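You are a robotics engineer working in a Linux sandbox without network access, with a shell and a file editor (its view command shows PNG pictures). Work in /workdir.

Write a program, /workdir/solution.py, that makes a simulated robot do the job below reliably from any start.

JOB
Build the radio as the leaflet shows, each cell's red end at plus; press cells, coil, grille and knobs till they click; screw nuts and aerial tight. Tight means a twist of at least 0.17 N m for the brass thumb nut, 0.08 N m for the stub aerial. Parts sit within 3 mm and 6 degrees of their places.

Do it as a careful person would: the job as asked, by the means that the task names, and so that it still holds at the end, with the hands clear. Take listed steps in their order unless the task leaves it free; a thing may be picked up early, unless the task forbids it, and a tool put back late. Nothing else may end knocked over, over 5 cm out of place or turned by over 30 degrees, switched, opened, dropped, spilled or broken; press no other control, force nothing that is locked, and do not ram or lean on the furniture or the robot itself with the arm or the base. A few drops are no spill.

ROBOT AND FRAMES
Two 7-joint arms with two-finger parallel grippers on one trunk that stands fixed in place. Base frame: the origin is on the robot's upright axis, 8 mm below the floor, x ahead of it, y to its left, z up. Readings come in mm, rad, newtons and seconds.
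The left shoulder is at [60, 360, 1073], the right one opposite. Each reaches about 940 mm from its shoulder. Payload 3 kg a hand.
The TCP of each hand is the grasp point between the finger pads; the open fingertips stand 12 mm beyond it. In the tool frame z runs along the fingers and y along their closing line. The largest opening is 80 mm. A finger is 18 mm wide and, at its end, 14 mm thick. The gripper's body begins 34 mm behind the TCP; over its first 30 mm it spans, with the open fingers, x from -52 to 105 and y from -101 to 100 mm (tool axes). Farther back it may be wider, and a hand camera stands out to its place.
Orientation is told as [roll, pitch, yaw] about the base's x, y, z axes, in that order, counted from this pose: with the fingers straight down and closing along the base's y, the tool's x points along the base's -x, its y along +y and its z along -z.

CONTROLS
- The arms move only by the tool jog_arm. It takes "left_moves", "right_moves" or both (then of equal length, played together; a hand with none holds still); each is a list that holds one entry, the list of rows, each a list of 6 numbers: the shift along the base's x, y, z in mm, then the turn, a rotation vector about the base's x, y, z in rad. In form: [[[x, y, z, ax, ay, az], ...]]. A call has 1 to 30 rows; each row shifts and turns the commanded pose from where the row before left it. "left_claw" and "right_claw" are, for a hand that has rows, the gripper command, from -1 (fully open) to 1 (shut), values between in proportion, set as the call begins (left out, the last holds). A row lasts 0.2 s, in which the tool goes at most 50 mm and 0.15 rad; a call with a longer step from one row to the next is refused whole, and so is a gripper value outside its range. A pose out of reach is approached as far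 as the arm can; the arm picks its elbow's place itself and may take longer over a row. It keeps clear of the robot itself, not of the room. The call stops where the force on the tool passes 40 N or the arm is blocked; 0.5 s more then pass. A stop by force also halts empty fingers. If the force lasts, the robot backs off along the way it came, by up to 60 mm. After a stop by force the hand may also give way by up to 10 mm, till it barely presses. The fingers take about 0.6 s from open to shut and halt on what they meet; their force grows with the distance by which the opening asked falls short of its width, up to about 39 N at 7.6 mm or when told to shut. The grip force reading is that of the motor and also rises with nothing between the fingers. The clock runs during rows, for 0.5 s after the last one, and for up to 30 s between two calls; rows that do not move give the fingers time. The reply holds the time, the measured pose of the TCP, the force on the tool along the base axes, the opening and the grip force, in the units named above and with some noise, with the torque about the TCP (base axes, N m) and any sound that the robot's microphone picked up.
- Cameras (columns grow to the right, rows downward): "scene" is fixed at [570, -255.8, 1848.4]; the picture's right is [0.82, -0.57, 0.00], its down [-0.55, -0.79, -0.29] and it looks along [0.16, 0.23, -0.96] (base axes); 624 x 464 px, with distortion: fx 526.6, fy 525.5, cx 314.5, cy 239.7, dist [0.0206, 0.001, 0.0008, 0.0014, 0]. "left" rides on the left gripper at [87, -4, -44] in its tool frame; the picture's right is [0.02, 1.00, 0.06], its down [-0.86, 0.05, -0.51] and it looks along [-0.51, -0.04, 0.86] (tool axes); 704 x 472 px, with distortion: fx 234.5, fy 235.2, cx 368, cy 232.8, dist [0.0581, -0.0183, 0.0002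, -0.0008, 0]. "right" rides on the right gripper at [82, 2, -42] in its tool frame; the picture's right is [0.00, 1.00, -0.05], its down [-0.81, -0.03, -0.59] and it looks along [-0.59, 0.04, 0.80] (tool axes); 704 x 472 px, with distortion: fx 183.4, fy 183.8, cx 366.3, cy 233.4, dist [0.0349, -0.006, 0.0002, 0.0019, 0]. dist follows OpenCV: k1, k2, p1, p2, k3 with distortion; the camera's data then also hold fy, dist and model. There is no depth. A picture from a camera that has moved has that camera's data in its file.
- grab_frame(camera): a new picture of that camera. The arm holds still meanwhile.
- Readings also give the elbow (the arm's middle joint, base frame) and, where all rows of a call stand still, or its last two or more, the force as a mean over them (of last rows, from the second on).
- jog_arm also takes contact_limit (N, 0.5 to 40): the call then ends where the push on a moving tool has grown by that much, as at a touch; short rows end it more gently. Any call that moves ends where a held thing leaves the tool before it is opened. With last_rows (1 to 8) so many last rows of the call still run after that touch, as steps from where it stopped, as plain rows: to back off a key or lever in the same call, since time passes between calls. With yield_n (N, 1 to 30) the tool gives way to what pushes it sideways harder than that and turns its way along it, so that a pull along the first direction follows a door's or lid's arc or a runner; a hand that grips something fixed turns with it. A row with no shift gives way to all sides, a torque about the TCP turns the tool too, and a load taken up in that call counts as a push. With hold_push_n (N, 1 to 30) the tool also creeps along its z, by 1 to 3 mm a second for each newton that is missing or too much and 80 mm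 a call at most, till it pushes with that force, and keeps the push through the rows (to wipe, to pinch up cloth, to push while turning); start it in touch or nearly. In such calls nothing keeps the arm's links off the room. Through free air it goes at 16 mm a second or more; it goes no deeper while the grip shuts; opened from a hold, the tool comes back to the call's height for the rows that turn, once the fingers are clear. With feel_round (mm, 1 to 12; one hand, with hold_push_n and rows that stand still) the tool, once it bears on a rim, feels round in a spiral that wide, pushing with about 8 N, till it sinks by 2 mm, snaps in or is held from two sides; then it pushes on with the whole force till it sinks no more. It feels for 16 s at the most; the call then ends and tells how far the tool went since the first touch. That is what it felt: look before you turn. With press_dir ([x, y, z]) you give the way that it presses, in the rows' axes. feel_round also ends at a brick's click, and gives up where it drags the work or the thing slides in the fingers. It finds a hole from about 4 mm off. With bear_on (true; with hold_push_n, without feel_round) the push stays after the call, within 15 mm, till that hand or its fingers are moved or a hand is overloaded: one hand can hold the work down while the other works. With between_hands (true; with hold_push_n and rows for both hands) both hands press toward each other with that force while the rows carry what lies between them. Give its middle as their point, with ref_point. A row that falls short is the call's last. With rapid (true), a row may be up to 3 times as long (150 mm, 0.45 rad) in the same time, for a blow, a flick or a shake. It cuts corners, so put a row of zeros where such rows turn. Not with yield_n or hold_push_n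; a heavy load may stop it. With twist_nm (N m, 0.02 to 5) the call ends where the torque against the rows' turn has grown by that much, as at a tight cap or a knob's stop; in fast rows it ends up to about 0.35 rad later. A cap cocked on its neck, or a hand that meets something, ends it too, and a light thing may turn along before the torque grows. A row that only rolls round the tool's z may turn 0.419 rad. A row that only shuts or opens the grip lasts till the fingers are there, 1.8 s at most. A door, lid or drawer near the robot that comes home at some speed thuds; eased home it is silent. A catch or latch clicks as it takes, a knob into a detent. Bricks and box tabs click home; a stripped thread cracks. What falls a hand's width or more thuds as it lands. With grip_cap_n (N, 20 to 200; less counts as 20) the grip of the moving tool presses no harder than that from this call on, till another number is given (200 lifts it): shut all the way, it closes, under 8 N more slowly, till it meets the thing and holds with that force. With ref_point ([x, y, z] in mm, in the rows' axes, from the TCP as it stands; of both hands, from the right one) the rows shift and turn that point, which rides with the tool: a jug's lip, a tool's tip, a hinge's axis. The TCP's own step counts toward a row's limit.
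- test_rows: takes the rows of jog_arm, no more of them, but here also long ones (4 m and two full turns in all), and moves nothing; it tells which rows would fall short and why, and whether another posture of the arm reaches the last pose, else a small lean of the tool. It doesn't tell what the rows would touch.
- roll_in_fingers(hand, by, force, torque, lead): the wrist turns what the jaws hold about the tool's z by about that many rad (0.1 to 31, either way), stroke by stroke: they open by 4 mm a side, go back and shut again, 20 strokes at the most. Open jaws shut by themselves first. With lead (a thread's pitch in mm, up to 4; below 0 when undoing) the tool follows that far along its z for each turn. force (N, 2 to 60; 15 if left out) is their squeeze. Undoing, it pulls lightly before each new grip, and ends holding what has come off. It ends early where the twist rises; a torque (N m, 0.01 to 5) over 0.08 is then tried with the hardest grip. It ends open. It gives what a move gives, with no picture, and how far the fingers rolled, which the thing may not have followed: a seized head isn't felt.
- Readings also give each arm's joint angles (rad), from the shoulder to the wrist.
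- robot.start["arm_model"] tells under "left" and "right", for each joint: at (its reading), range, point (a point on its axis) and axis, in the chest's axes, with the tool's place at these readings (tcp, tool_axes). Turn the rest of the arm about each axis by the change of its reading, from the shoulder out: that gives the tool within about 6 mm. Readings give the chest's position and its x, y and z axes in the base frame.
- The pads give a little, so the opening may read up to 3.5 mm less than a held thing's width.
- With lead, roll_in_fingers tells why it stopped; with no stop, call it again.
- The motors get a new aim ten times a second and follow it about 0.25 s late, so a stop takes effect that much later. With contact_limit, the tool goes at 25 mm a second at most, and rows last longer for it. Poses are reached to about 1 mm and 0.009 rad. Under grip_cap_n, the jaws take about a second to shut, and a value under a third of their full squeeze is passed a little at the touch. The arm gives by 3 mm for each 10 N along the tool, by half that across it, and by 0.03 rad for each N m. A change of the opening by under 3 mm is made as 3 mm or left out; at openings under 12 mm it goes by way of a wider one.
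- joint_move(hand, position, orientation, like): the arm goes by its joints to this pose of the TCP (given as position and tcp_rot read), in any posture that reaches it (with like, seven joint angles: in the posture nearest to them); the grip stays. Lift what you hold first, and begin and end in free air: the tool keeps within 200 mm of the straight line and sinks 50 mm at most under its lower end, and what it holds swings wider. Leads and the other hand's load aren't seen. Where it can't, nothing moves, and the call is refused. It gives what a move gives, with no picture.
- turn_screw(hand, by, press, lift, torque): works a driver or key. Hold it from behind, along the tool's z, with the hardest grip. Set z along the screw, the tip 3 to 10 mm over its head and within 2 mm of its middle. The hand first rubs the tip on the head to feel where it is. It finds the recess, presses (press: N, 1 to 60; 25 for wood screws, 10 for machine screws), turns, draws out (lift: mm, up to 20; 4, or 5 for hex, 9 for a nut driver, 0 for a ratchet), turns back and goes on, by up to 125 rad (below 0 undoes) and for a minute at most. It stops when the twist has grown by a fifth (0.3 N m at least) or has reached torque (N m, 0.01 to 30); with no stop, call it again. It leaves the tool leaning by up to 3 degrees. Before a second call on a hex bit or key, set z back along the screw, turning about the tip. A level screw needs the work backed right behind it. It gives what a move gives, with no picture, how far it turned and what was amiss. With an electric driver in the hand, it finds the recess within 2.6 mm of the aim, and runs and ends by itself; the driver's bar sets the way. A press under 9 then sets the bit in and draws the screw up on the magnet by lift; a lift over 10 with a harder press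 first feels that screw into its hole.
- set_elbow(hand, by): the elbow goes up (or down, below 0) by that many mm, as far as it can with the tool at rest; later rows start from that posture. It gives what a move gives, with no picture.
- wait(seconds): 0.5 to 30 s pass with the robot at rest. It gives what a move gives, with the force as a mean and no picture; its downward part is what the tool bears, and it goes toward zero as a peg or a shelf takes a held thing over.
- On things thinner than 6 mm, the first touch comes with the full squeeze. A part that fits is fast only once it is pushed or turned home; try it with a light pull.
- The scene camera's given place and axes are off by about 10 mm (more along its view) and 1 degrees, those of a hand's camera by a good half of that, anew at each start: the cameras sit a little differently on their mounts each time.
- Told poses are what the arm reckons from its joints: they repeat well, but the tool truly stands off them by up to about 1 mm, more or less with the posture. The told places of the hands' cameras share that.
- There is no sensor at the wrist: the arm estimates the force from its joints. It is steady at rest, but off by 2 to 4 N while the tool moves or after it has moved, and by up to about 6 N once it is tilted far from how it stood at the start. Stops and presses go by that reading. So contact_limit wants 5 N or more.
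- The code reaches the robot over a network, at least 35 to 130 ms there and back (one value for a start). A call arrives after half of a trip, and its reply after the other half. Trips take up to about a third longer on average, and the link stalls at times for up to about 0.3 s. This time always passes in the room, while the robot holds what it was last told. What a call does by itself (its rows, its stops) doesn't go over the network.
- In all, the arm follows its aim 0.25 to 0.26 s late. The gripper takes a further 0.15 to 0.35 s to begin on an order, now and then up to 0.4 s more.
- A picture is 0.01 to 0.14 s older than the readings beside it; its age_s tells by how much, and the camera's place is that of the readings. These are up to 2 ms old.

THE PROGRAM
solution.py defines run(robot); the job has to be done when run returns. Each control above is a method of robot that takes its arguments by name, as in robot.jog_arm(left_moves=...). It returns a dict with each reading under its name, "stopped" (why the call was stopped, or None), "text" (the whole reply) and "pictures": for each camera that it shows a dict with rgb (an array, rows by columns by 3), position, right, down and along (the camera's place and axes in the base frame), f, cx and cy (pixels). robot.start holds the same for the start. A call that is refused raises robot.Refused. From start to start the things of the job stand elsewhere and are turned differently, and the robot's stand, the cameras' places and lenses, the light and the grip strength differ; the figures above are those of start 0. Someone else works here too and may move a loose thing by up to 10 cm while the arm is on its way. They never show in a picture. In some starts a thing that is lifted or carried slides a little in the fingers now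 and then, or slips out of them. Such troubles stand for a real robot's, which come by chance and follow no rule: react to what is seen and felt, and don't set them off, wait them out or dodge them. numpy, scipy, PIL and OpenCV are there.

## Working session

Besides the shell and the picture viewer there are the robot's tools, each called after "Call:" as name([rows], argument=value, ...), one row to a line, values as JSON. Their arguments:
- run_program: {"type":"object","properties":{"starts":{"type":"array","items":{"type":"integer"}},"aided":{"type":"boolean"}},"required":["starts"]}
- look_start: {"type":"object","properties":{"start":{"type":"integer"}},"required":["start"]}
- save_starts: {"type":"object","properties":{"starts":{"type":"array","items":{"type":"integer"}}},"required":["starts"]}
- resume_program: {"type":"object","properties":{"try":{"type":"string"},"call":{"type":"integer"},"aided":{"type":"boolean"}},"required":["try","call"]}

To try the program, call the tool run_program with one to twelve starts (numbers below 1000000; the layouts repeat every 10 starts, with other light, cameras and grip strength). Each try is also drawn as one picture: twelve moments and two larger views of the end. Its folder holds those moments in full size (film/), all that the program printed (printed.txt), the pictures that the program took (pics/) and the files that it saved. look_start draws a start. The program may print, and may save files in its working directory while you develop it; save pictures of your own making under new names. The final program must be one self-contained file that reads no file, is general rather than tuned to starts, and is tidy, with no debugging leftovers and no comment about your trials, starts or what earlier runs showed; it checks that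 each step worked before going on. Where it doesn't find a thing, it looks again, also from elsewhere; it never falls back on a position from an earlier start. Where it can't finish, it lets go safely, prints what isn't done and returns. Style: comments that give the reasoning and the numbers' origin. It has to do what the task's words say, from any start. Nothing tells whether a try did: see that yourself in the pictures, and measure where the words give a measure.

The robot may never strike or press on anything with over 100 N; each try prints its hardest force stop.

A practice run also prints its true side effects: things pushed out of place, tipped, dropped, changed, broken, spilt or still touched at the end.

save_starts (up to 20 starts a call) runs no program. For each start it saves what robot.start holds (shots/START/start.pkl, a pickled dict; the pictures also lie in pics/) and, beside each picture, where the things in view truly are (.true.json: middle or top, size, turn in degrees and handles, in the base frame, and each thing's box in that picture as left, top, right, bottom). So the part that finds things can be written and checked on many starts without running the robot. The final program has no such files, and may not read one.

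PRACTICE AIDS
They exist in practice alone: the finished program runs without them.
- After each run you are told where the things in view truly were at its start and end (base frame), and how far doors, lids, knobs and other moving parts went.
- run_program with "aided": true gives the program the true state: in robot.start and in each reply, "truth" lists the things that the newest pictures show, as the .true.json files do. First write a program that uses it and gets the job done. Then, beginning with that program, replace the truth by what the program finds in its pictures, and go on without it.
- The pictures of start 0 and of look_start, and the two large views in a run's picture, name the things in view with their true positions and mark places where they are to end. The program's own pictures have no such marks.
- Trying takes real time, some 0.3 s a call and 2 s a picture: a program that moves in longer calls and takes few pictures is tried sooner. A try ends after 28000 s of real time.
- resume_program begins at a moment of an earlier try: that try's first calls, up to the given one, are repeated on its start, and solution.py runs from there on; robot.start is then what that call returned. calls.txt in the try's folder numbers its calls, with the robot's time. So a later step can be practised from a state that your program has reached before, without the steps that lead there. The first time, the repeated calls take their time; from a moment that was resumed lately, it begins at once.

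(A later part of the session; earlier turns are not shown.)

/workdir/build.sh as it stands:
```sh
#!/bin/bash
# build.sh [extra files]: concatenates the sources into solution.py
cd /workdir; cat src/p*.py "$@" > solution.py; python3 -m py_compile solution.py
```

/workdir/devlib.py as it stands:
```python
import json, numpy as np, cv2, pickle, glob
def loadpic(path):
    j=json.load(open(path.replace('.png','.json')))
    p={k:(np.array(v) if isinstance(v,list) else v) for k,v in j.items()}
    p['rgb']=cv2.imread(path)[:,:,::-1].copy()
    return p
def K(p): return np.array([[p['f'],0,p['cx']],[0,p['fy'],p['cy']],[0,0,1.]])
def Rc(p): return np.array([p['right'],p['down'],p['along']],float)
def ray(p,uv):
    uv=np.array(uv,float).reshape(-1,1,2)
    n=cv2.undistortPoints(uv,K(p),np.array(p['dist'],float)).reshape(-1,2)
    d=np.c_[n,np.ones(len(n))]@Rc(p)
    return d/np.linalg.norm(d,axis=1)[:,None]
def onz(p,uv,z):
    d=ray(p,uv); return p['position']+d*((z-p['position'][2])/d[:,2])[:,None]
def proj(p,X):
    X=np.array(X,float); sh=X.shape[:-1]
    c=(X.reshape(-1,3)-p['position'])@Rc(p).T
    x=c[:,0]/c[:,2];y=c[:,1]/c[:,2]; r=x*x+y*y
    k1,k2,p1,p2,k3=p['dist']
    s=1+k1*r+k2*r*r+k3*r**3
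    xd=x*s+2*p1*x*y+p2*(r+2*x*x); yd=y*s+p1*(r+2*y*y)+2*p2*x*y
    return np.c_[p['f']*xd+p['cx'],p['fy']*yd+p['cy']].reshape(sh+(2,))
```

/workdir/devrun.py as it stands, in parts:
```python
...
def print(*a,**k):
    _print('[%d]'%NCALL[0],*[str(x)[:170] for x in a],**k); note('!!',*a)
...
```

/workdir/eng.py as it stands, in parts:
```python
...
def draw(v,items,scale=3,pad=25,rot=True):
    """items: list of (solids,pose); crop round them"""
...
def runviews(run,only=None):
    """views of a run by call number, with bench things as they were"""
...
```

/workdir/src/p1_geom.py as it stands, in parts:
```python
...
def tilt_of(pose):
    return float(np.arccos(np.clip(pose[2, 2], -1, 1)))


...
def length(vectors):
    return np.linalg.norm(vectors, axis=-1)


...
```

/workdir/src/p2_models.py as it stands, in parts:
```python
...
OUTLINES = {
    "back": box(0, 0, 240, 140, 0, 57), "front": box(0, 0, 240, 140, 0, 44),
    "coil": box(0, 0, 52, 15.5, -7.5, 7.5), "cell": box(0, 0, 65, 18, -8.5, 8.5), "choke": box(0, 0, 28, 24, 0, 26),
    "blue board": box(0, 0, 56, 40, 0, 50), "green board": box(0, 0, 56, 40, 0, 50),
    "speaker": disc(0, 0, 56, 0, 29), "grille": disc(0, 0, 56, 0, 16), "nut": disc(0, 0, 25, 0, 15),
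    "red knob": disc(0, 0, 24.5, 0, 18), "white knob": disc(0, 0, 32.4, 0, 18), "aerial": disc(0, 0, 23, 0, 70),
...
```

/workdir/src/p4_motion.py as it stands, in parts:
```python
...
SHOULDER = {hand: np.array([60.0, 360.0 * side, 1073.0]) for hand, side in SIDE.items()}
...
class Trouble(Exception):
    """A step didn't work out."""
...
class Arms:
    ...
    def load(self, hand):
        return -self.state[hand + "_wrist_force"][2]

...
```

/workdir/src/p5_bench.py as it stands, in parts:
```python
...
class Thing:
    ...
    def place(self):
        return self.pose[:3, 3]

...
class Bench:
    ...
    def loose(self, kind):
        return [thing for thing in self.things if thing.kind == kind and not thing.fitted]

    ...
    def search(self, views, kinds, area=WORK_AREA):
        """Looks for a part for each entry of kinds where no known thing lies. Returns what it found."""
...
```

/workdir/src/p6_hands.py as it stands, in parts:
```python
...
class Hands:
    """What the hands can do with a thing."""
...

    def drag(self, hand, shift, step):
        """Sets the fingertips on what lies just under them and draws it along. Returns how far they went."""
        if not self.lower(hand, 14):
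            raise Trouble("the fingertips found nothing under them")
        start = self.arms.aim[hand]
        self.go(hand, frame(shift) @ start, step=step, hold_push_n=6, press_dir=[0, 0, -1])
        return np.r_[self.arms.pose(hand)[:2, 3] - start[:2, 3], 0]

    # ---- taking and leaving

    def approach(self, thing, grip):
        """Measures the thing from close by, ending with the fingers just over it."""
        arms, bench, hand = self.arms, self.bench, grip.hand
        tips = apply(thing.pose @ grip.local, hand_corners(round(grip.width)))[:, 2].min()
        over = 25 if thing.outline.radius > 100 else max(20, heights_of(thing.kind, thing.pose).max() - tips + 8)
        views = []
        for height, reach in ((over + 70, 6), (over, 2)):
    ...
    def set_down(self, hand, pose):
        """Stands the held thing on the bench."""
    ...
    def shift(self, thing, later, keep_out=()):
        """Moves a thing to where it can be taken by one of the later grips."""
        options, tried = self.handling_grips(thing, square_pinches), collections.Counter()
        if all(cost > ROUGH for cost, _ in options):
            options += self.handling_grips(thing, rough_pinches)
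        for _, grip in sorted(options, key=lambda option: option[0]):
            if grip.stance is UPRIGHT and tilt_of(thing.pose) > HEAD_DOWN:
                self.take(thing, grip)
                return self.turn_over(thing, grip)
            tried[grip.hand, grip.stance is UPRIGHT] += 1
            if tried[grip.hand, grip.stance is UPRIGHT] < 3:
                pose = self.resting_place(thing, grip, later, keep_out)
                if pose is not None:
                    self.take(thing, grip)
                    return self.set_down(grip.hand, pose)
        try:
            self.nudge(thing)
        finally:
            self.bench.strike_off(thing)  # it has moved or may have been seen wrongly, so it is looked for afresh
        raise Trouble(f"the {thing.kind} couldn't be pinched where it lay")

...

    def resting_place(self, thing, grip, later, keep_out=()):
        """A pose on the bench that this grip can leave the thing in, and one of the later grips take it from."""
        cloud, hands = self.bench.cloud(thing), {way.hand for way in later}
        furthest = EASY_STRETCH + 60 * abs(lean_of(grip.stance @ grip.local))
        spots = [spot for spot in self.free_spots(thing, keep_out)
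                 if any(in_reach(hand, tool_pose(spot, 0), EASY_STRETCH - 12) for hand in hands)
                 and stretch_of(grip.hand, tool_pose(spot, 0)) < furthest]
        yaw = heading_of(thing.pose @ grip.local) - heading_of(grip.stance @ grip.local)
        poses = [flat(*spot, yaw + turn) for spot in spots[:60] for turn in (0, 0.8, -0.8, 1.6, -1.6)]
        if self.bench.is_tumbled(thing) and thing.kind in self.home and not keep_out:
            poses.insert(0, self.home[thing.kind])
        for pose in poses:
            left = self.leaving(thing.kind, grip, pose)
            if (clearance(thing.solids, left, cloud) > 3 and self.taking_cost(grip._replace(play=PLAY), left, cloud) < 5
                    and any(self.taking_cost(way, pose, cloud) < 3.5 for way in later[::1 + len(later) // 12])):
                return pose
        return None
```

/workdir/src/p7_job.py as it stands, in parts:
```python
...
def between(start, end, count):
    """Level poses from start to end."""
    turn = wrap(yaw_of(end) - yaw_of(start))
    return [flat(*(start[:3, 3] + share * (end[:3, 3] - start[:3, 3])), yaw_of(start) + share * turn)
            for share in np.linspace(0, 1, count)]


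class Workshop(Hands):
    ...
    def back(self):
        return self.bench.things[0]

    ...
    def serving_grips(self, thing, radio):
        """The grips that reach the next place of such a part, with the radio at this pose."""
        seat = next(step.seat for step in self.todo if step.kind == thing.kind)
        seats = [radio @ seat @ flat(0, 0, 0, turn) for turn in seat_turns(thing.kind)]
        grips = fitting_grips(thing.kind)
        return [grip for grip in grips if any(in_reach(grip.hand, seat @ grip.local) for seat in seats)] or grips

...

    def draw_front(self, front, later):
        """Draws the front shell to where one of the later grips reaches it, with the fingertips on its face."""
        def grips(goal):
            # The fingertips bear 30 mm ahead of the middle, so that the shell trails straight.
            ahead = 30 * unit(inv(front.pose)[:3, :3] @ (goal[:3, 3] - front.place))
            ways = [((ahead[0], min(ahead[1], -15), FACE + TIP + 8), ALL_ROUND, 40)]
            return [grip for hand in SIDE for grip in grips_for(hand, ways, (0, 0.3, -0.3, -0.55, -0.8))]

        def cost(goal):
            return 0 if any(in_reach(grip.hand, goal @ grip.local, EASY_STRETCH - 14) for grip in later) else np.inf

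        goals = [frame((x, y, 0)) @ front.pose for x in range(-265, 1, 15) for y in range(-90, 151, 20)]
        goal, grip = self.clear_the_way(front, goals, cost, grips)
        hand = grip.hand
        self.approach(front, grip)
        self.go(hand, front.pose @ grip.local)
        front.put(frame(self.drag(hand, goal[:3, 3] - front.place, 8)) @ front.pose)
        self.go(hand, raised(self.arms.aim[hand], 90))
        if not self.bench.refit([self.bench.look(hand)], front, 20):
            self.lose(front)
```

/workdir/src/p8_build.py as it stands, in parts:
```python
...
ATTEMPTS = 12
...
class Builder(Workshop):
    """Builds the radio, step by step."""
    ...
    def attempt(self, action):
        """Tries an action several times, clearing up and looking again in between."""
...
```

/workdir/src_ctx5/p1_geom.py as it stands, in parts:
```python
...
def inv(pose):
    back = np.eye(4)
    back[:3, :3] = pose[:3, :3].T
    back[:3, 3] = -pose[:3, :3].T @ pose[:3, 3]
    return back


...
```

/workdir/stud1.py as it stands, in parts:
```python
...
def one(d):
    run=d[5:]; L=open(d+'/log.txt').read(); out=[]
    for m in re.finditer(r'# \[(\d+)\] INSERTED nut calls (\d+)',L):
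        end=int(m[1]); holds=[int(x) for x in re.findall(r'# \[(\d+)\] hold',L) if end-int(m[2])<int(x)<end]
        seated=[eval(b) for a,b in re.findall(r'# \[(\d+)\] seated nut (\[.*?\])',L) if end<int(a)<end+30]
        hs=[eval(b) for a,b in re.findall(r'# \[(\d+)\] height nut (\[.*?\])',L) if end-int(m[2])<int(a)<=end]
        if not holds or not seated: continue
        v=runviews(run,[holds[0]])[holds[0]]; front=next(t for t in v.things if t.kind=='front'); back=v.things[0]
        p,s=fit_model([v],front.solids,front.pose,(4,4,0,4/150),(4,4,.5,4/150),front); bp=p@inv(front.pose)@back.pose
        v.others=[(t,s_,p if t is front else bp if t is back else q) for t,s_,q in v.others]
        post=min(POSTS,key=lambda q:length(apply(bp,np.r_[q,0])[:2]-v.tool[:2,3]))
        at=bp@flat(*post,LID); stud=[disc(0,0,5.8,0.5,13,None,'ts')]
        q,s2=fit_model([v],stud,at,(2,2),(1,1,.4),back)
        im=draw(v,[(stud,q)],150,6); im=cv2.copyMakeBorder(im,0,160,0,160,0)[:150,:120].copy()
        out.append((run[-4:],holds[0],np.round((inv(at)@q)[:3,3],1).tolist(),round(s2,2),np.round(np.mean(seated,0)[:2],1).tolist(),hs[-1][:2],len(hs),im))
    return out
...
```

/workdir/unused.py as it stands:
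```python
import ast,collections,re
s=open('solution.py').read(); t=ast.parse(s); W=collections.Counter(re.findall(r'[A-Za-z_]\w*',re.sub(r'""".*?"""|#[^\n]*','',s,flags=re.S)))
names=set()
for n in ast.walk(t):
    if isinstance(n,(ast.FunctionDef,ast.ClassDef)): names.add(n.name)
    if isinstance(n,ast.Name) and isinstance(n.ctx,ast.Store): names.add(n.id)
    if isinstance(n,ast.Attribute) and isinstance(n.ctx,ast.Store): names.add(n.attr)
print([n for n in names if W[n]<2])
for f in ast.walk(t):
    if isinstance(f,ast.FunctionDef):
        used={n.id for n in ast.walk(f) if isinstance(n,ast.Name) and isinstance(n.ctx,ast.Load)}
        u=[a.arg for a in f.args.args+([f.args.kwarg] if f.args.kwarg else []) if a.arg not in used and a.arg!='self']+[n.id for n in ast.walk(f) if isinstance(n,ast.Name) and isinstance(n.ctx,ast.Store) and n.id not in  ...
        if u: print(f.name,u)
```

View /workdir/v/a.png

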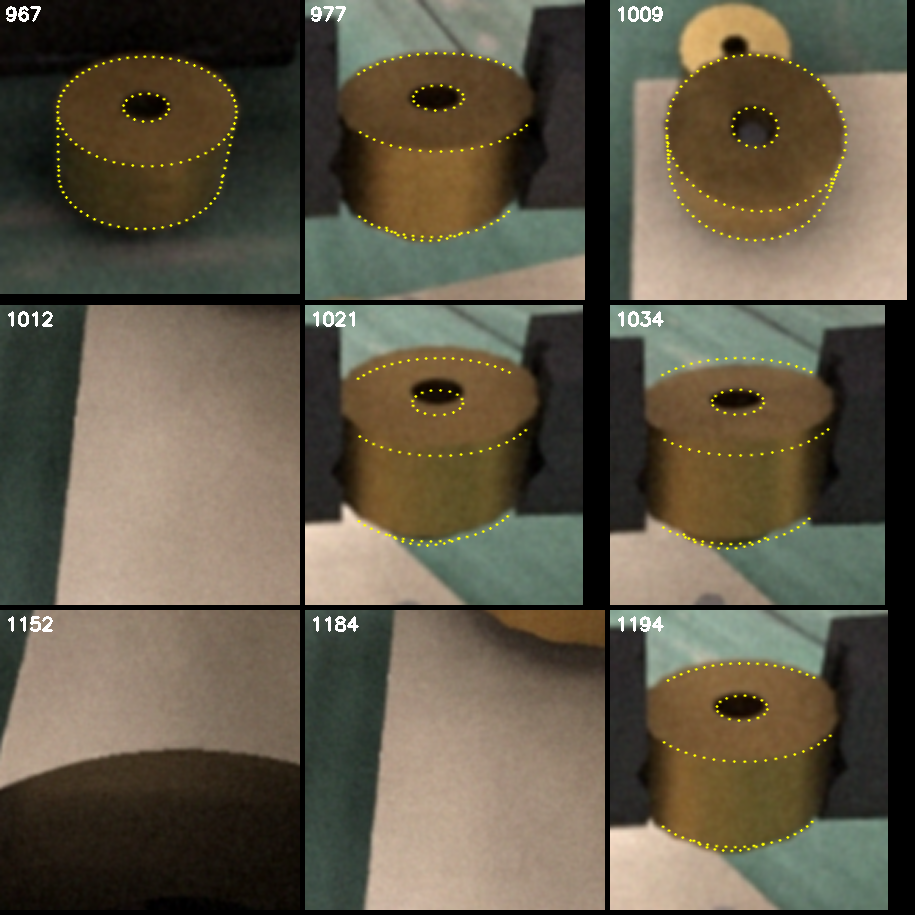

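```bash
cd /workdir && sed -i 's/(1,1,.4),back/(1,1,.4,1e-6),back/' stud1.py && timeout 500 python3 -u stud1.py 028 038 042 047 048
```

```text
1200 366 [0.4, 0.8, -0.1] 0.48 [0.7, -0.2] [0.3, 0.7] 1
1200 403 [1.1, -1.0, -0.3] 0.45 [-0.3, -0.3] [-0.4, 1.9] 1
1201 326 [-0.7, -2.0, -0.4] 0.55 [-0.7, 0.0] [1.2, -1.4] 1
1201 475 [1.8, -0.9, -0.4] 0.77 [-1.1, -0.2] [0.5, 1.3] 1
1202 434 [1.4, -0.3, -0.3] 0.69 [-0.6, -0.2] [0.1, 2.1] 1
1202 479 [0.9, -0.5, -0.2] 0.67 [0.2, -0.0] [0.5, 1.6] 1
1203 488 [0.2, -0.1, -0.0] 0.47 [-0.2, -0.3] [0.4, -0.2] 1
1203 545 [0.5, -0.8, -0.1] 0.45 [-0.8, -0.8] [-0.4, -0.3] 1
1204 584 [1.6, 0.7, -0.3] 0.46 [0.9, -0.4] [0.6, 1.0] 1
1204 625 [1.0, -0.4, -0.2] 0.37 [-0.4, -0.7] [0.6, 1.4] 1
1205 463 [1.4, 0.4, -0.2] 0.32 [-0.2, -0.2] [1.1, -0.1] 1
1205 505 [0.9, -1.0, -0.2] 0.48 [-0.1, -0.5] [-0.3, 1.1] 1
1206 392 [2.0, -0.2, -0.4] 0.54 [-0.7, -0.5] [1.1, 0.0] 1
1206 437 [1.8, -2.0, -0.5] 0.5 [-0.9, -1.6] [-1.0, -1.1] 1
1207 489 [1.1, -0.3, -0.2] 0.42 [-0.4, -0.1] [0.0, 1.3] 1
1208 344 [-1.6, -0.2, -0.3] 0.78 [-0.2, 0.3] [-0.1, -1.1] 1
1208 383 [1.3, -0.8, -0.3] 0.44 [-0.2, -0.3] [0.2, -0.0] 1
1209 392 [-0.3, -1.4, -0.2] 0.55 [-0.7, 0.0] [-0.2, -0.1] 1
1209 425 [2.0, 0.0, -0.3] 0.61 [0.5, -0.6] [0.2, 0.7] 1
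1216 405 [1.1, 0.9, -0.2] 0.37 [-0.2, -0.4] [0.4, 1.1] 1
1216 440 [1.6, -1.5, -0.4] 0.51 [-0.8, 0.4] [0.6, 0.4] 1
1219 502 [-0.2, -1.5, -0.2] 0.78 [-0.8, 0.1] [-0.2, -0.3] 1
1219 552 [2.1, -0.7, -0.4] 0.45 [0.0, -0.7] [0.1, -0.9] 1
1401 629 [-0.7, -1.5, -0.4] 0.49 [-0.4, 0.1] [-0.1, 0.3] 1
1401 672 [1.1, 0.2, -0.2] 0.47 [-0.0, -0.3] [1.4, 1.8] 1
1402 758 [0.8, -0.7, -0.2] 0.6 [-0.6, -0.4] [-0.7, -0.1] 1
1402 844 [0.1, -0.3, -0.0] 0.3 [-0.4, -0.6] [-0.2, 0.3] 1
1403 861 [-1.7, -0.4, -0.3] 0.6 [-0.5, 0.1] [0.6, 1.3] 1
1403 1040 [1.3, 0.1, -0.3] 0.43 [-0.2, 0.4] [-0.9, -0.3] 1
1404 811 [1.2, -0.3, -0.3] 0.65 [0.0, 0.0] [1.2, 0.7] 1
1406 440 [0.7, 0.3, -0.1] 0.37 [-0.7, 0.3] [1.0, 2.3] 1
1406 546 [0.9, -1.6, -0.3] 0.66 [-0.8, -0.4] [-0.2, -0.3] 1
1407 1149 [1.2, -1.6, -0.4] 0.59 [-0.8, -0.3] [-0.1, 0.1] 1
1407 1216 [1.0, -2.1, -0.4] 0.78 [1.0, -0.5] [-1.2, -0.4] 1
1408 678 [0.6, 0.7, -0.1] 0.36 [-0.4, 0.4] [0.1, 0.2] 1
1408 816 [1.2, -1.4, -0.4] 0.48 [0.5, 0.0] [-0.7, -0.7] 1
1409 710 [-1.0, -0.8, -0.2] 0.68 [0.1, 0.2] [-0.3, -1.3] 1
1409 749 [1.4, -0.9, -0.3] 0.46 [-0.5, -0.8] [0.3, -0.6] 1
1500 966 [1.7, -0.9, -0.3] 0.61 [-0.7, -0.2] [0.2, 0.5] 1
1500 1005 [1.2, -1.1, -0.3] 0.74 [-0.2, -0.4] [-0.1, 1.0] 1
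1501 896 [2.0, 0.5, -0.4] 0.5 [0.8, -0.6] [0.1, 1.1] 1
1502 688 [1.0, -0.4, -0.2] 0.54 [-0.4, -0.5] [-0.1, -0.8] 1
1502 730 [1.5, -0.9, -0.3] 0.45 [-0.2, -0.4] [-0.2, -0.6] 1
1504 736 [0.5, -1.0, -0.2] 0.33 [-0.8, 0.1] [-1.3, -0.8] 4
1504 931 [1.4, -1.4, -0.4] 0.44 [-0.1, 0.7] [-0.3, 0.0] 1
1506 708 [0.2, 0.3, -0.0] 0.4 [0.0, -0.4] [1.5, 1.3] 1
1506 822 [1.1, -1.3, -0.3] 0.41 [0.1, -0.6] [-0.3, 0.2] 1
1508 699 [0.6, 0.1, -0.1] 0.4 [0.8, 0.1] [0.1, -0.3] 1
1508 735 [1.4, -1.3, -0.4] 0.58 [-0.4, -0.6] [0.0, 0.8] 9
1509 1147 [-0.3, -1.8, -0.3] 0.54 [-1.2, 0.4] [-0.3, -0.9] 1
1509 1189 [0.9, 0.3, -0.2] 0.44 [-0.6, -0.8] [0.3, 0.7] 1
1503 651 [0.2, 1.6, -0.1] 0.53 [0.1, -0.3] [0.1, 0.6] 1
1503 720 [1.0, 0.7, -0.2] 0.51 [1.0, 0.4] [-0.2, 0.8] 1
1505 977 [1.6, -0.4, -0.3] 0.52 [-0.4, 0.2] [0.0, 0.4] 1
1505 1194 [1.4, -2.1, -0.5] 0.63 [-0.8, -0.9] [0.0, -1.6] 9
58 stud sd [0.84548356 0.84330792] seated sd [0.51898843 0.41153117] diff sd [0.93873571 0.89408979] support [0.3   0.37  0.505]
```

```bash
cd /workdir && cat > t2.py <<'EOF'
import re,glob,numpy as np
R=[]
for d in sorted(glob.glob('runs/0[234]*')):
    try: L=[l.strip() for l in open(d+'/log.txt') if l.startswith('   #')]
    except: continue
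    for i,l in enumerate(L[:-1]):
        m=re.search(r'took 25 ([\d.]+)',l); h=re.search(r'\[(\d+)\] hold (\[.*?\]) (\[.*?\]) (\[.*?\])',L[i+1])
        if m and h and any('height nut' in x for x in L[i+2:i+4]): R.append((float(m[1]),d[5:8]+d[14:],h[1],h[2],h[4]))
for r in sorted(R):
    if abs(eval(r[3])[0])>.8 : print(*r)
print(np.histogram([r[0] for r in R],np.arange(22,25,.3)))
EOF
python3 t2.py; cat > t.py <<'EOF'
from eng import *
ims=[]
for run,n in (('048',977),('048',1194),('042_start1508',735)):
    v=runviews(run,[n])[n]; t=min((t for t in v.things if t.kind=='nut'),key=lambda t:length(t.place-v.tool[:3,3]))
    print(np.round((inv(v.tool)@t.pose)[:3,3],1),v.opening if hasattr(v,'opening') else '')
    im=draw(v,[(t.solids,t.pose)],6,12); ims.append(cv2.copyMakeBorder(im,0,400,0,400,0)[:420,:420])
cv2.imwrite('v/a.png',np.hstack(ims))
EOF
timeout 200 python3 t.py
```

```text
22.6 0241105 490 [1.9, -0.3, -0.4] [0.7, 0.66, 0.8]
22.6 0421508 735 [1.7, 0.3, -0.8] [0.75, 0.78, 0.83]
22.8 0481505 1194 [2.7, 0.7, -1.5] [0.57, 0.61, 0.82]
23.4 0237 451 [0.9, 0.3, -0.7] [0.75, 0.82, 0.86]
23.6 0481505 1021 [2.5, 0.5, -2.3] [0.38, 0.68, 0.78]
(array([ 0, 15, 20,  8,  8, 14, 50, 15,  0]), array([22. , 22.3, 22.6, 22.9, 23.2, 23.5, 23.8, 24.1, 24.4, 24.7]))
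[-0.1  0.  15.3] 
[-0.   0.  15.1] 
[-0.1 -0.  14.6] 
```

View /workdir/v/a.png

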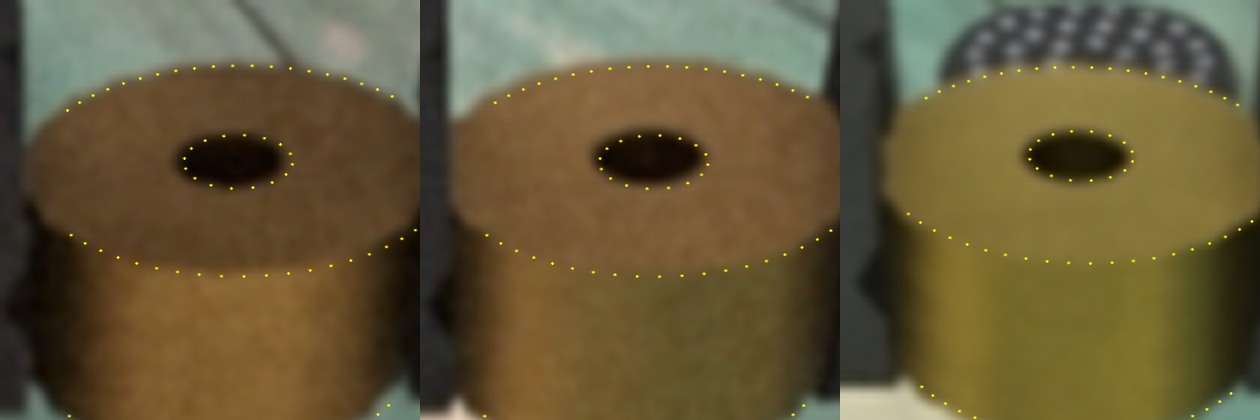

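```bash
cd /workdir && cat > t2.py <<'EOF'
import re,glob,numpy as np
n=0
for d in sorted(glob.glob('runs/0[234]*')):
    try: L=[l.strip() for l in open(d+'/log.txt') if l.startswith('   #')]
    except: continue
    for i,l in enumerate(L[:-1]):
        m=re.search(r'took ([\d.]+) ([\d.]+)',l); h=re.search(r'\[(\d+)\] hold (\[.*?\]) (\[.*?\]) (\[.*?\])',L[i+1])
        if not(m and h): continue
        nxt=[]
        for x in L[i+2:]:
            if ' take ' in x or 'INSERTED' in x or '!!' in x: break
            if ' height ' in x: nxt.append(x)
        if not nxt or d[5:8]<'023': continue
        n+=1; o=eval(h[2]); t=np.linalg.norm(eval(h[3]))
        if abs(o[0])>.9 or abs(o[2])>1.5 or t>.04: print(d[5:8],d[14:],h[1],nxt[0].split('height ')[1].split(' [')[0],h[2],'turn %.2f'%t,h[4],'tries',len(nxt))
print(n)
EOF
python3 t2.py
```

```text
023 4 337 blue board [0.5, 0.2, 3.8] turn 0.00 [0.38, 0.89, 0.89] tries 1
023 5 470 blue board [-0.1, 0.3, 6.2] turn 0.00 [0.28, 0.85, 0.86] tries 1
023 5 495 blue board [0.4, 0.2, 0.9] turn 0.06 [0.47, 0.5, 0.57] tries 3
023 6 190 cell [-0.1, 0.1, 1.7] turn 0.01 [0.59, 0.8, 0.79] tries 1
023 9 572 aerial [6.5, -0.3, 13.4] turn 0.13 [0.3, 0.34, 0.56] tries 2
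024 1100 345 blue board [0.7, 0.1, 1.9] turn 0.00 [0.49, 0.83, 0.84] tries 1
024 1100 418 front [0.2, 0.0, 4.9] turn 0.00 [0.25, 0.88, 0.88] tries 1
024 1101 542 aerial [1.8, 0.4, -1.4] turn 0.02 [0.65, 0.69, 0.69] tries 1
024 1105 289 green board [1.1, 0.0, 9.5] turn 0.01 [0.39, 0.9, 0.9] tries 1
024 1105 490 nut [1.9, -0.3, -0.4] turn 0.00 [0.7, 0.66, 0.8] tries 1
024 1107 427 blue board [1.3, 0.1, -0.7] turn 0.02 [0.77, 0.8, 0.86] tries 4
024 1107 689 aerial [1.6, 0.2, -1.9] turn 0.02 [0.5, 0.6, 0.61] tries 1
024 1108 560 aerial [1.2, -0.0, -1.1] turn 0.01 [0.73, 0.77, 0.76] tries 1
024 1112 125 cell [-3.1, 0.2, -0.1] turn 0.08 [0.51, 0.62, 0.69] tries 1
024 1112 639 aerial [1.2, -0.1, -1.8] turn 0.01 [0.5, 0.57, 0.6] tries 1
028 1200 245 green board [0.1, 0.0, 4.7] turn 0.00 [0.82, 0.83, 0.31] tries 1
028 1201 654 aerial [1.6, -0.1, -1.6] turn 0.02 [0.68, 0.67, 0.34] tries 1
028 1203 132 coil [1.0, 0.1, -1.0] turn 0.01 [0.56, 0.58, 0.67] tries 1
028 1203 390 green board [-0.5, 0.5, 24.4] turn 0.01 [0.36, 0.36, 0.82] tries 1
028 1204 790 aerial [2.0, -0.1, -1.9] turn 0.02 [0.66, 0.58, 0.25] tries 1
028 1205 393 blue board [-0.8, 0.3, 1.6] turn 0.06 [0.49, 0.6, 0.29] tries 4
028 1205 576 grille [0.3, -0.3, 5.6] turn 0.02 [0.28, 0.77, 0.77] tries 1
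028 1209 196 cell [-1.0, 0.1, -0.0] turn 0.02 [0.68, 0.69, 0.76] tries 1
028 1219 180 cell [-2.3, -0.2, 4.3] turn 0.02 [0.47, 0.7, 0.8] tries 3
028 1219 424 blue board [0.2, 0.2, 4.5] turn 0.00 [0.84, 0.84, 0.33] tries 1
028 1219 472 front [1.0, -0.1, 7.2] turn 0.01 [0.26, 0.86, 0.88] tries 1
029 1208 151 coil [-0.4, 0.2, 6.6] turn 0.01 [0.33, 0.75, 0.78] tries 1
034 1303 87 coil [1.3, -0.1, -2.2] turn 0.02 [0.5, 0.5, 0.66] tries 1
038 1400 155 coil [-0.2, 0.1, 3.7] turn 0.01 [0.32, 0.79, 0.79] tries 1
038 1402 391 speaker [-0.5, -0.2, 3.7] turn 0.00 [0.26, 0.82, 0.82] tries 1
038 1402 758 nut [0.2, -0.2, 3.3] turn 0.00 [0.13, 0.88, 0.88] tries 1
038 1403 784 front [-0.5, -0.2, 3.7] turn 0.00 [0.38, 0.89, 0.89] tries 1
038 1406 414 front [-1.0, 0.5, 0.5] turn 0.01 [0.84, 0.86, 0.83] tries 1
038 1407 1559 aerial [1.7, 0.1, -1.0] turn 0.02 [0.57, 0.57, 0.24] tries 1
042 1500 568 speaker [-1.9, -0.7, -0.2] turn 0.08 [0.4, 0.44, 0.89] tries 1
042 1500 910 choke [1.0, 1.1, -0.7] turn 0.01 [0.51, 0.53, 0.48] tries 4
042 1501 417 choke [1.0, 0.5, -0.0] turn 0.06 [0.55, 0.56, 0.7] tries 1
042 1501 682 blue board [1.4, -0.3, -2.4] turn 0.02 [0.8, 0.82, 0.89] tries 4
042 1504 538 green board [1.1, -0.4, 15.2] turn 0.01 [0.6, 0.84, 0.84] tries 1
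042 1504 1309 aerial [1.8, -0.3, -0.6] turn 0.05 [0.55, 0.61, 0.26] tries 1
042 1508 735 nut [1.7, 0.3, -0.8] turn 0.00 [0.75, 0.78, 0.83] tries 9
048 1505 1021 nut [2.5, 0.5, -2.3] turn 0.00 [0.38, 0.68, 0.78] tries 10
048 1505 1194 nut [2.7, 0.7, -1.5] turn 0.00 [0.57, 0.61, 0.82] tries 9
845
```

```bash
cd /workdir && cat > t3.py <<'EOF'
from eng import *; import pickle
for d in sorted(glob.glob('runs/0[234]*')):
    try: L=[l.strip() for l in open(d+'/log.txt') if l.startswith('   #')]
    except: continue
    for i,l in enumerate(L[:-1]):
        m=re.search(r'took ([\d.]+) ([\d.]+)',l); h=re.search(r'\[(\d+)\] hold (\[.*?\]) (\[.*?\]) (\[.*?\])',L[i+1])
        if not(m and h): continue
        nxt=[]; o=np.zeros(3)
        for x in L[i+1:]:
            if ' take ' in x or 'INSERTED' in x or '!!' in x: break
            if ' height ' in x: nxt.append(x)
            if ' hold ' in x: o+=eval(re.search(r'hold (\[.*?\])',x)[1])
        if not nxt or d[5:8]<'023' or 'INSERTED' not in x or abs(eval(h[2])[0])<.75: continue
        V=pickle.load(open(d+'/view%04d.pkl'%int(h[1]),'rb')); kind=nxt[0].split('height ')[1].split(' [')[0]
        T=V['tool']; P=next(p for k,p,f,held in V['things'] if held); S=V['things'][0][1]
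        if OUTLINES[kind].is_round or kind in('coil','cell','choke'): S=P
        e=np.r_[eval(re.search(r'(\[[^\]]*\])$',nxt[-1])[1])[:2],0]; e=T[:3,:3].T@S[:3,:3]@e
        z=(inv(T)@P)[2,3]+44; back=max(0,-o[2]-.3)*85/z
        print(d[5:8],d[14:],h[1],kind,np.round(o,1).tolist(),'tries',len(nxt),'err as is %.1f  rule %.1f  none %.1f'%(e[0],e[0]-back,e[0]-o[0]))
EOF
python3 t3.py
```

```text
023 7 451 nut [0.9, 0.3, -0.7] tries 1 err as is -1.4  rule -2.0  none -2.3
023 9 572 aerial [7.0, 0.8, 19.3] tries 2 err as is -0.3  rule -0.3  none -7.3
024 1101 542 aerial [1.8, 0.4, -1.4] tries 1 err as is -0.6  rule -1.7  none -2.4
024 1105 289 green board [1.1, 0.0, 9.5] tries 1 err as is -0.7  rule -0.7  none -1.8
024 1105 490 nut [1.9, -0.3, -0.4] tries 1 err as is 1.2  rule 1.1  none -0.7
024 1105 654 aerial [0.9, 0.0, -1.0] tries 1 err as is -1.0  rule -1.7  none -1.9
024 1107 689 aerial [1.6, 0.2, -1.9] tries 1 err as is -1.5  rule -3.0  none -3.1
024 1108 560 aerial [1.2, 0.0, -1.1] tries 1 err as is -1.1  rule -1.9  none -2.3
024 1112 125 cell [-3.1, 0.2, -0.1] tries 1 err as is 0.0  rule 0.0  none 3.1
024 1112 639 aerial [1.2, -0.1, -1.8] tries 1 err as is -1.5  rule -2.9  none -2.7
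027 1108 1297 aerial [0.9, -0.1, -1.3] tries 1 err as is -1.0  rule -2.0  none -1.9
028 1201 654 aerial [1.6, -0.1, -1.6] tries 1 err as is -0.6  rule -1.9  none -2.2
028 1203 132 coil [1.0, 0.1, -1.0] tries 1 err as is -0.2  rule -1.4  none -1.2
028 1204 790 aerial [2.0, -0.1, -1.9] tries 1 err as is -1.9  rule -3.4  none -3.9
028 1209 196 cell [-1.0, 0.1, 0.0] tries 1 err as is 0.4  rule 0.4  none 1.4
028 1219 180 cell [-2.7, -0.1, 4.3] tries 3 err as is -0.8  rule -0.8  none 1.9
028 1219 472 front [1.0, -0.1, 7.2] tries 1 err as is -0.3  rule -0.3  none -1.3
034 1303 87 coil [1.3, -0.1, -2.2] tries 1 err as is 0.3  rule -2.9  none -1.0
035 1305 1520 aerial [0.8, 0.1, -0.5] tries 1 err as is -1.4  rule -1.6  none -2.2
036 1301 642 nut [0.8, 0.0, -0.9] tries 1 err as is -1.8  rule -2.6  none -2.6
037 1308 712 green board [-0.9, 0.0, 0.2] tries 1 err as is 0.4  rule 0.4  none 1.3
038 1406 414 front [-1.0, 0.5, 0.5] tries 1 err as is -0.3  rule -0.3  none 0.7
038 1407 1559 aerial [1.7, 0.1, -1.0] tries 1 err as is -0.9  rule -1.6  none -2.6
041 1405 519 choke [0.9, -0.1, -1.1] tries 1 err as is 0.7  rule -0.3  none -0.2
042 1500 568 speaker [-1.9, -0.7, -0.2] tries 1 err as is -0.2  rule -0.2  none 1.7
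042 1501 417 choke [1.0, 0.5, 0.0] tries 1 err as is -0.0  rule -0.0  none -1.0
042 1504 538 green board [1.1, -0.4, 15.2] tries 1 err as is -0.1  rule -0.1  none -1.2
042 1504 1309 aerial [1.8, -0.3, -0.6] tries 1 err as is -1.7  rule -2.0  none -3.5
042 1508 735 nut [2.1, 0.0, -0.5] tries 9 err as is -0.8  rule -1.1  none -2.9
048 1505 1194 nut [2.9, 0.5, -1.7] tries 9 err as is 1.6  rule -0.4  none -1.3
```

```bash
cd /workdir; cat > ex11.py <<'EOF'


# dev: pretends far parts can't be pinched, to practise drawing them nearer
_hg=Hands.handling_grips; LIMIT={}
def _hg2(self,t,p): return [] if length(t.place[:2]-SHOULDER['left'][:2])>LIMIT.get(t.kind,1e9) else _hg(self,t,p)
Hands.handling_grips=_hg2
def _build(self):
    self.attempt(self.survey)
    for kind in ('speaker','grille','blue board','green board'):
        r=length(self.bench.loose(kind)[0].place[:2]-SHOULDER['left'][:2])
        if r<840: continue
        LIMIT[kind]=r-20
        def act(_):
            t=self.bench.loose(kind)
            if not t: raise Trouble('not seen')
            print(kind,np.round(t[0].place),round(tilt_of(t[0].pose),2))
            self.shift(t[0],self.serving_grips(t[0],self.back.pose))
        self.attempt(act); print('shifted',kind)
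    self.todo=[]
Builder.build=_build; ATTEMPTS=4
EOF
./build.sh devrun.py ex11.py
```

```text
(no output)
```

Call:
run_program(starts=[1605,1606])

```text
start 1605: the program ran to its end; ended at 390 s after 171 calls; force stops 0; side effects: none; picture: runs/049_start1605/film.png
truly, at the start (base frame, mm): radio back shell middle [729.0, -70.0, 753.0], turned -87.0 degrees; red choke middle [726.0, -253.0, 739.0], turned 141.0 degrees; round radio speaker middle [869.0, 49.0, 740.0], turned -84.0 degrees; blue radio board middle [758.0, 221.0, 750.0], turned -44.0 degrees; green radio board middle [841.0, 244.0, 750.0], turned -95.0 degrees; radio front shell middle [922.0, -328.0, 747.0], turned -80.0 degrees; copper aerial coil middle [607.0, -324.0, 733.0], turned 15.0 degrees; purple laptop cell middle [604.0, 183.0, 734.0], turned -126.0 degrees; purple laptop cell middle [670.0, 212.0, 734.0], turned -83.0 degrees; brass thumb nut middle [587.0, -151.0, 733.0], turned -96.0 degrees; brass thumb nut middle [636.0, 87.0, 733.0], turned -105.0 degrees; black speaker grille middle [890.0, 154.0, 733.0], turned -93.0 degrees; red radio knob middle [742.0, 89.0, 734.0], turned -52.0 degrees; white radio knob middle [643.0, -219.0, 734.0], turned -110.0 degrees; stub aerial middle [739.0, -405.0, 760.0], turned -95.0 degrees; teal block battery middle [697.0, -521.0, 749.0], turned -53.0 degrees
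truly, at the end (base frame, mm): radio back shell middle [729.0, -70.0, 753.0], turned -87.0 degrees; red choke middle [726.0, -253.0, 739.0], turned 141.0 degrees; round radio speaker middle [830.0, 0.0, 744.0], turned -103.0 degrees; blue radio board middle [758.0, 221.0, 750.0], turned -44.0 degrees; green radio board middle [841.0, 244.0, 750.0], turned -95.0 degrees; radio front shell middle [922.0, -328.0, 747.0], turned -80.0 degrees; copper aerial coil middle [607.0, -324.0, 733.0], turned 15.0 degrees; purple laptop cell middle [604.0, 183.0, 734.0], turned -126.0 degrees; purple laptop cell middle [670.0, 212.0, 734.0], turned -83.0 degrees; brass thumb nut middle [587.0, -151.0, 733.0], turned -96.0 degrees; brass thumb nut middle [636.0, 87.0, 733.0], turned -105.0 degrees; black speaker grille middle [890.0, 154.0, 733.0], turned -93.0 degrees; red radio knob middle [742.0, 89.0, 734.0], turned -52.0 degrees; white radio knob middle [643.0, -219.0, 734.0], turned -110.0 degrees; stub aerial middle [739.0, -405.0, 760.0], turned -95.0 degrees; round silver motor middle [626.0, -680.0, 752.0], turned -82.0 degrees
[47] speaker [870.  48. 726.] 0.0
[51] Trying again: the fingertips found nothing under them.
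[85] speaker [837.  -4. 726.] 0.0
[93] Trying again: the speaker couldn't be pinched where it lay.
[128] speaker [834. -14. 726.] 0.0
[136] Trying again: the speaker couldn't be pinched where it lay.
[170] speaker [832. -11. 736.] 0.94
[170] Trying again: the speaker couldn't be pinched where it lay.
[170] Given up: no attempt worked.
[171] Not fitted: coil, cell, cell, choke, speaker, green board, blue board, front, nut, nut, grille, red knob, white knob, aerial

start 1606: the program ran to its end; ended at 410 s after 182 calls; force stops 0; side effects: none; picture: runs/049_start1606/film.png
truly, at the start (base frame, mm): radio back shell middle [659.0, -7.0, 764.0], turned -76.0 degrees; red choke middle [529.0, -186.0, 749.0], turned -61.0 degrees; round radio speaker middle [752.0, 199.0, 750.0], turned -90.0 degrees; blue radio board middle [915.0, 137.0, 760.0], turned -99.0 degrees; green radio board middle [720.0, 322.0, 760.0], turned -79.0 degrees; radio front shell middle [770.0, -268.0, 757.0], turned -73.0 degrees; copper aerial coil middle [554.0, 246.0, 743.0], turned 76.0 degrees; purple laptop cell middle [670.0, 270.0, 744.0], turned 111.0 degrees; purple laptop cell middle [589.0, 180.0, 744.0], turned -97.0 degrees; brass thumb nut middle [573.0, -69.0, 743.0], turned -120.0 degrees; brass thumb nut middle [518.0, -239.0, 743.0], turned -70.0 degrees; black speaker grille middle [836.0, 71.0, 743.0], turned -90.0 degrees; red radio knob middle [526.0, 33.0, 744.0], turned -83.0 degrees; white radio knob middle [638.0, -212.0, 744.0], turned -119.0 degrees; stub aerial middle [644.0, -308.0, 770.0], turned -114.0 degrees; teal block battery middle [615.0, -504.0, 759.0], turned -56.0 degrees
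truly, at the end (base frame, mm): radio back shell middle [659.0, -7.0, 764.0], turned -76.0 degrees; red choke middle [529.0, -186.0, 749.0], turned -61.0 degrees; round radio speaker middle [752.0, 199.0, 750.0], turned -90.0 degrees; blue radio board middle [918.0, 135.0, 760.0], turned -98.0 degrees; green radio board middle [720.0, 322.0, 760.0], turned -79.0 degrees; radio front shell middle [770.0, -268.0, 757.0], turned -73.0 degrees; copper aerial coil middle [554.0, 246.0, 743.0], turned 76.0 degrees; purple laptop cell middle [670.0, 270.0, 744.0], turned 111.0 degrees; purple laptop cell middle [589.0, 180.0, 744.0], turned -97.0 degrees; brass thumb nut middle [573.0, -69.0, 743.0], turned -120.0 degrees; brass thumb nut middle [518.0, -239.0, 743.0], turned -70.0 degrees; black speaker grille middle [836.0, 71.0, 743.0], turned -90.0 degrees; red radio knob middle [526.0, 33.0, 744.0], turned -83.0 degrees; white radio knob middle [638.0, -212.0, 744.0], turned -119.0 degrees; stub aerial middle [644.0, -308.0, 770.0], turned -114.0 degrees; round silver motor middle [542.0, -571.0, 762.0], turned -148.0 degrees
[47] blue board [915. 136. 735.] 0.0
[53] Trying again: the blue board couldn't be pinched where it lay.
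[88] blue board [919. 135. 735.] 0.0
[94] Trying again: the blue board couldn't be pinched where it lay.
[131] blue board [919. 136. 735.] 0.0
[137] Trying again: the blue board couldn't be pinched where it lay.
[172] blue board [919. 136. 735.] 0.0
[178] Trying again: the blue board couldn't be pinched where it lay.
[178] Given up: no attempt worked.
[182] Not fitted: coil, cell, cell, choke, speaker, green board, blue board, front, nut, nut, grille, red knob, white knob, aerial
```

```bash
cd /workdir && for r in 1605 1606; do grep "^\(4[89]\|5[0-3]\|8[89]\|9[0-3]\) jog" runs/049_start$r/log.txt | cut -c1-230 | sed 's/jog_ left//; s/j\[[^]]*\]//; s/stopped in.*/STOP/; s/ op .* g [0-9.]*//'; done
```

```text
48  9r [149.45, 116.34, -56.68, -0.04, -0.15, -0.24]  -> 107.5  [867.4, 47.9, 800.6] rpy [0.0, 0.499, 2.766] F [-1.6, 1.4, -1.1] 
49  1r [0.0, 0.0, 0.0, 0.0, 0.0, 0.0] {'left_claw': 1.0} -> 108.9  [867.5, 48.0, 800.7] rpy [-0.002, 0.501, 2.766] F [-1.5, 1.2, -1.0] 
50  4r [0.0, -0.0, -23.0, 0.0, -0.0, 0.0]  -> 110.5  [867.3, 47.8, 776.7] rpy [-0.002, 0.501, 2.766] F [-0.2, 0.8, 0.8] 
51  10r [0.0, 0.0, -14.0, 0.0, 0.0, 0.0] {'contact_limit': 6} -> 113.0  [867.6, 47.3, 762.8] rpy [-0.002, 0.501, 2.766] F [-0.9, 0.8, 1.4] 
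52  1r [0.0, 0.0, 0.0, 0.0, 0.0, 0.0] {'left_claw': 0.85} -> 114.5  [867.7, 47.3, 763.0] rpy [-0.002, 0.501, 2.766] F [-0.9, 0.8, 1.4] 
53  5r [0.0, 0.0, 93.9, 0.0, -0.0, 0.0]  -> 116.1  [867.5, 47.8, 857.1] rpy [-0.002, 0.499, 2.766] F [-2.3, 0.3, -0.8] 
88  27r [111.6, -286.5, -85.69, 0.15, -0.35, -1.7]  -> 205.9  [834.6, -3.9, 797.5] rpy [0.002, 0.906, 2.703] F [-1.3, 1.4, -0.5] 
89  1r [0.0, 0.0, 0.0, 0.0, 0.0, 0.0] {'left_claw': 1.0} -> 206.8  [834.7, -3.7, 797.1] rpy [0.002, 0.906, 2.705] F [-0.7, 0.7, -0.2] 
90  4r [0.0, 0.0, -23.0, -0.0, -0.0, -0.0]  -> 208.2  [834.5, -4.1, 773.9] rpy [0.003, 0.906, 2.705] F [-1.2, 0.9, -1.8] 
91  10r [0.0, 0.0, -14.0, 0.0, 0.0, 0.0] {'contact_limit': 6} -> 210.4  [835.5, -5.2, 769.4] rpy [0.004, 0.909, 2.705] F [-1.3, 0.9, -1.2] STOP
92  14r [0.0, 40.0, 0.0, -0.0, 0.0, -0.0] {'hold_push_n': 6} -> 213.8  [834.5, 36.2, 763.7] rpy [0.0, 0.9, 2.704] F [-1.1, 0.3, -0.8] 
93  3r [0.0, 0.0, 60.0, 0.0, 0.0, 0.0]  -> 215.1  [834.5, 36.3, 823.7] rpy [0.0, 0.9, 2.704] F [-0.8, 1.1, -1.4] 
48  13r [259.99, 142.23, -38.12, -0.1, -0.54, -0.15]  -> 104.4  [909.5, 138.0, 829.4] rpy [0.002, 0.902, 2.884] F [-0.8, 0.5, 0.9] 
49  1r [0.0, 0.0, 0.0, 0.0, 0.0, 0.0] {'left_claw': 1.0} -> 105.8  [910.0, 138.3, 829.2] rpy [0.002, 0.904, 2.884] F [-0.7, -1.0, 0.3] 
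50  4r [0.0, 0.0, -23.0, 0.0, 0.0, 0.0]  -> 107.1  [909.2, 138.3, 806.6] rpy [0.002, 0.904, 2.884] F [-1.2, -1.2, 0.9] 
51  10r [0.0, 0.0, -14.0, 0.0, 0.0, 0.0] {'contact_limit': 6} -> 109.5  [909.4, 138.6, 795.4] rpy [0.002, 0.904, 2.884] F [0.3, -0.7, 1.8] STOP
52  14r [-40.0, 0.0, 0.0, 0.0, 0.0, 0.0] {'hold_push_n': 6} -> 112.9  [868.8, 138.8, 774.0] rpy [0.002, 0.904, 2.884] F [0.8, -0.6, 0.1] 
53  3r [0.0, 0.0, 60.0, 0.0, 0.0, 0.0]  -> 114.1  [868.9, 138.1, 834.1] rpy [0.0, 0.904, 2.884] F [0.0, 0.6, 1.8] 
89  10r [31.79, -2.31, -66.34, -0.02, -0.55, -0.44]  -> 198.1  [914.3, 139.5, 830.7] rpy [-0.005, 0.901, 2.885] F [0.6, -2.8, 0.6] 
90  1r [0.0, 0.0, 0.0, 0.0, 0.0, 0.0] {'left_claw': 1.0} -> 199.1  [914.1, 140.0, 829.1] rpy [-0.005, 0.897, 2.885] F [0.5, -1.5, 0.6] 
91  4r [0.0, 0.0, -23.0, 0.0, -0.0, 0.0]  -> 200.4  [914.1, 139.5, 806.3] rpy [-0.005, 0.897, 2.885] F [-0.4, -0.7, 2.4] 
92  10r [0.0, 0.0, -14.0, 0.0, 0.0, 0.0] {'contact_limit': 6} -> 203.2  [914.6, 139.2, 799.1] rpy [-0.005, 0.906, 2.885] F [-0.4, -0.3, 0.0] STOP
93  14r [-40.0, 0.0, 0.0, 0.0, 0.0, -0.0] {'hold_push_n': 6} -> 206.5  [873.0, 139.4, 769.0] rpy [-0.005, 0.899, 2.885] F [-0.3, -0.5, 1.2] 
```

```bash
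cd /workdir; python3 - <<'EOF'
from ed import *
old=open('src_ctx9/p6_hands.py').read()
i=old.index("                    return self.set_down(grip.hand, pose)\n"); j=old.index("    def resting_place")
print(old[i:j])
between('src/p6_hands.py',"                    return self.set_down(grip.hand, pose)\n","    def resting_place",old[i:j])
between('src/p6_hands.py',"    def drag(self","    # ---- taking and leaving","")
old=open('src_ctx9/p7_job.py').read()
between('src/p7_job.py',"    def draw_front",None,old[old.index("    def draw_front"):])
EOF
diff -r src_ctx9 src; ./build.sh; awk 'length>120' solution.py; python3 unused.py; wc -l solution.py
```

```text
                    return self.set_down(grip.hand, pose)
        self.bench.strike_off(thing)  # it may have been seen wrongly, so it is looked for afresh
        raise Trouble(f"there is no way to move the {thing.kind}")


diff -r src_ctx9/p2_models.py src/p2_models.py
30a31
>         solids += [box(CELL_X + side * 19.5, y, 6, 19, FLOOR, 11.7) for side in (-1, 1)]
diff -r src_ctx9/p4_motion.py src/p4_motion.py
10c10
< WRIST_BACK, WRIST_ASIDE, WRIST_RADIUS = 207.0, 88.0, 55.0
---
> WRIST_BACK, WRIST_ASIDE = 207.0, 88.0
11a12,14
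> # Its housing is taken as balls along the sixth joint's axis; the forearm joins it on the inner side.
> # As the arm picks its elbow's place, either end of that axis may dip by this much (rad).
> WRIST_RADIUS, WRIST_SPAN, WRIST_DIP = 45.0, (-40, 0, 40, 80), 0.3
172c175,176
<             if length(miss[:2]) < within and abs(miss[2]) < 1.0 and length(turn) < 0.012:
---
>             there = length(miss[:2]) < within and abs(miss[2]) < 1.0 and length(turn) < 0.012
>             if there or "leant on" in self.state["text"]:  # an arm that touches something isn't driven on
diff -r src_ctx9/p5_bench.py src/p5_bench.py
176,177c176,178
<             # A part rests on something. Fitted the wrong way up, it floats or sinks in by 3 mm or more;
<             # no hollow that the models leave out is deeper than 7 mm.
---
>             # A part rests on something. Fitted the wrong way up, it floats or sinks in by 3 mm or more.
>             # Of the hollows that the models leave out, only the front shell's is deeper than 7 mm.
>             footing = max(footing, min(0, skin[:, 2].min() - self.level)) if kind == "front" else footing
diff -r src_ctx9/p6_hands.py src/p6_hands.py
140c140,141
<         if room > 0 and tool[2, 2] > -0.95:  # a leaning hand brings the wrist's housing down
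---
>         # A leaning hand brings the wrist's housing down. Its place is less sure, so its room counts half.
>         if room > 0 and tool[2, 2] > -0.95:
142,143c143,146
<             for middle in wrist + np.outer((-45, 0, 45), unit(np.cross(tool[:3, 2], wrist - tool[:3, 3]))):
<                 room = min(room, length(cloud - middle).min(initial=middle[2] - self.bench.level) - WRIST_RADIUS)
---
>             inward = SIDE[hand] * unit(np.cross(wrist - tool[:3, 3], tool[:3, 2]))
>             for middle in (wrist + span * inward - abs(span) * WRIST_DIP * UP for span in WRIST_SPAN):
>                 nearest = length(cloud - middle).min(initial=middle[2] - self.bench.level)
>                 room = min(room, (nearest - WRIST_RADIUS) / 2)
[]
likely_poses ['score', 'score']
2403 solution.py
```

```bash
cd /workdir && rm -rf src_ctx10 && cp -r src src_ctx10 && ./build.sh devrun.py
```

```text
(no output)
```

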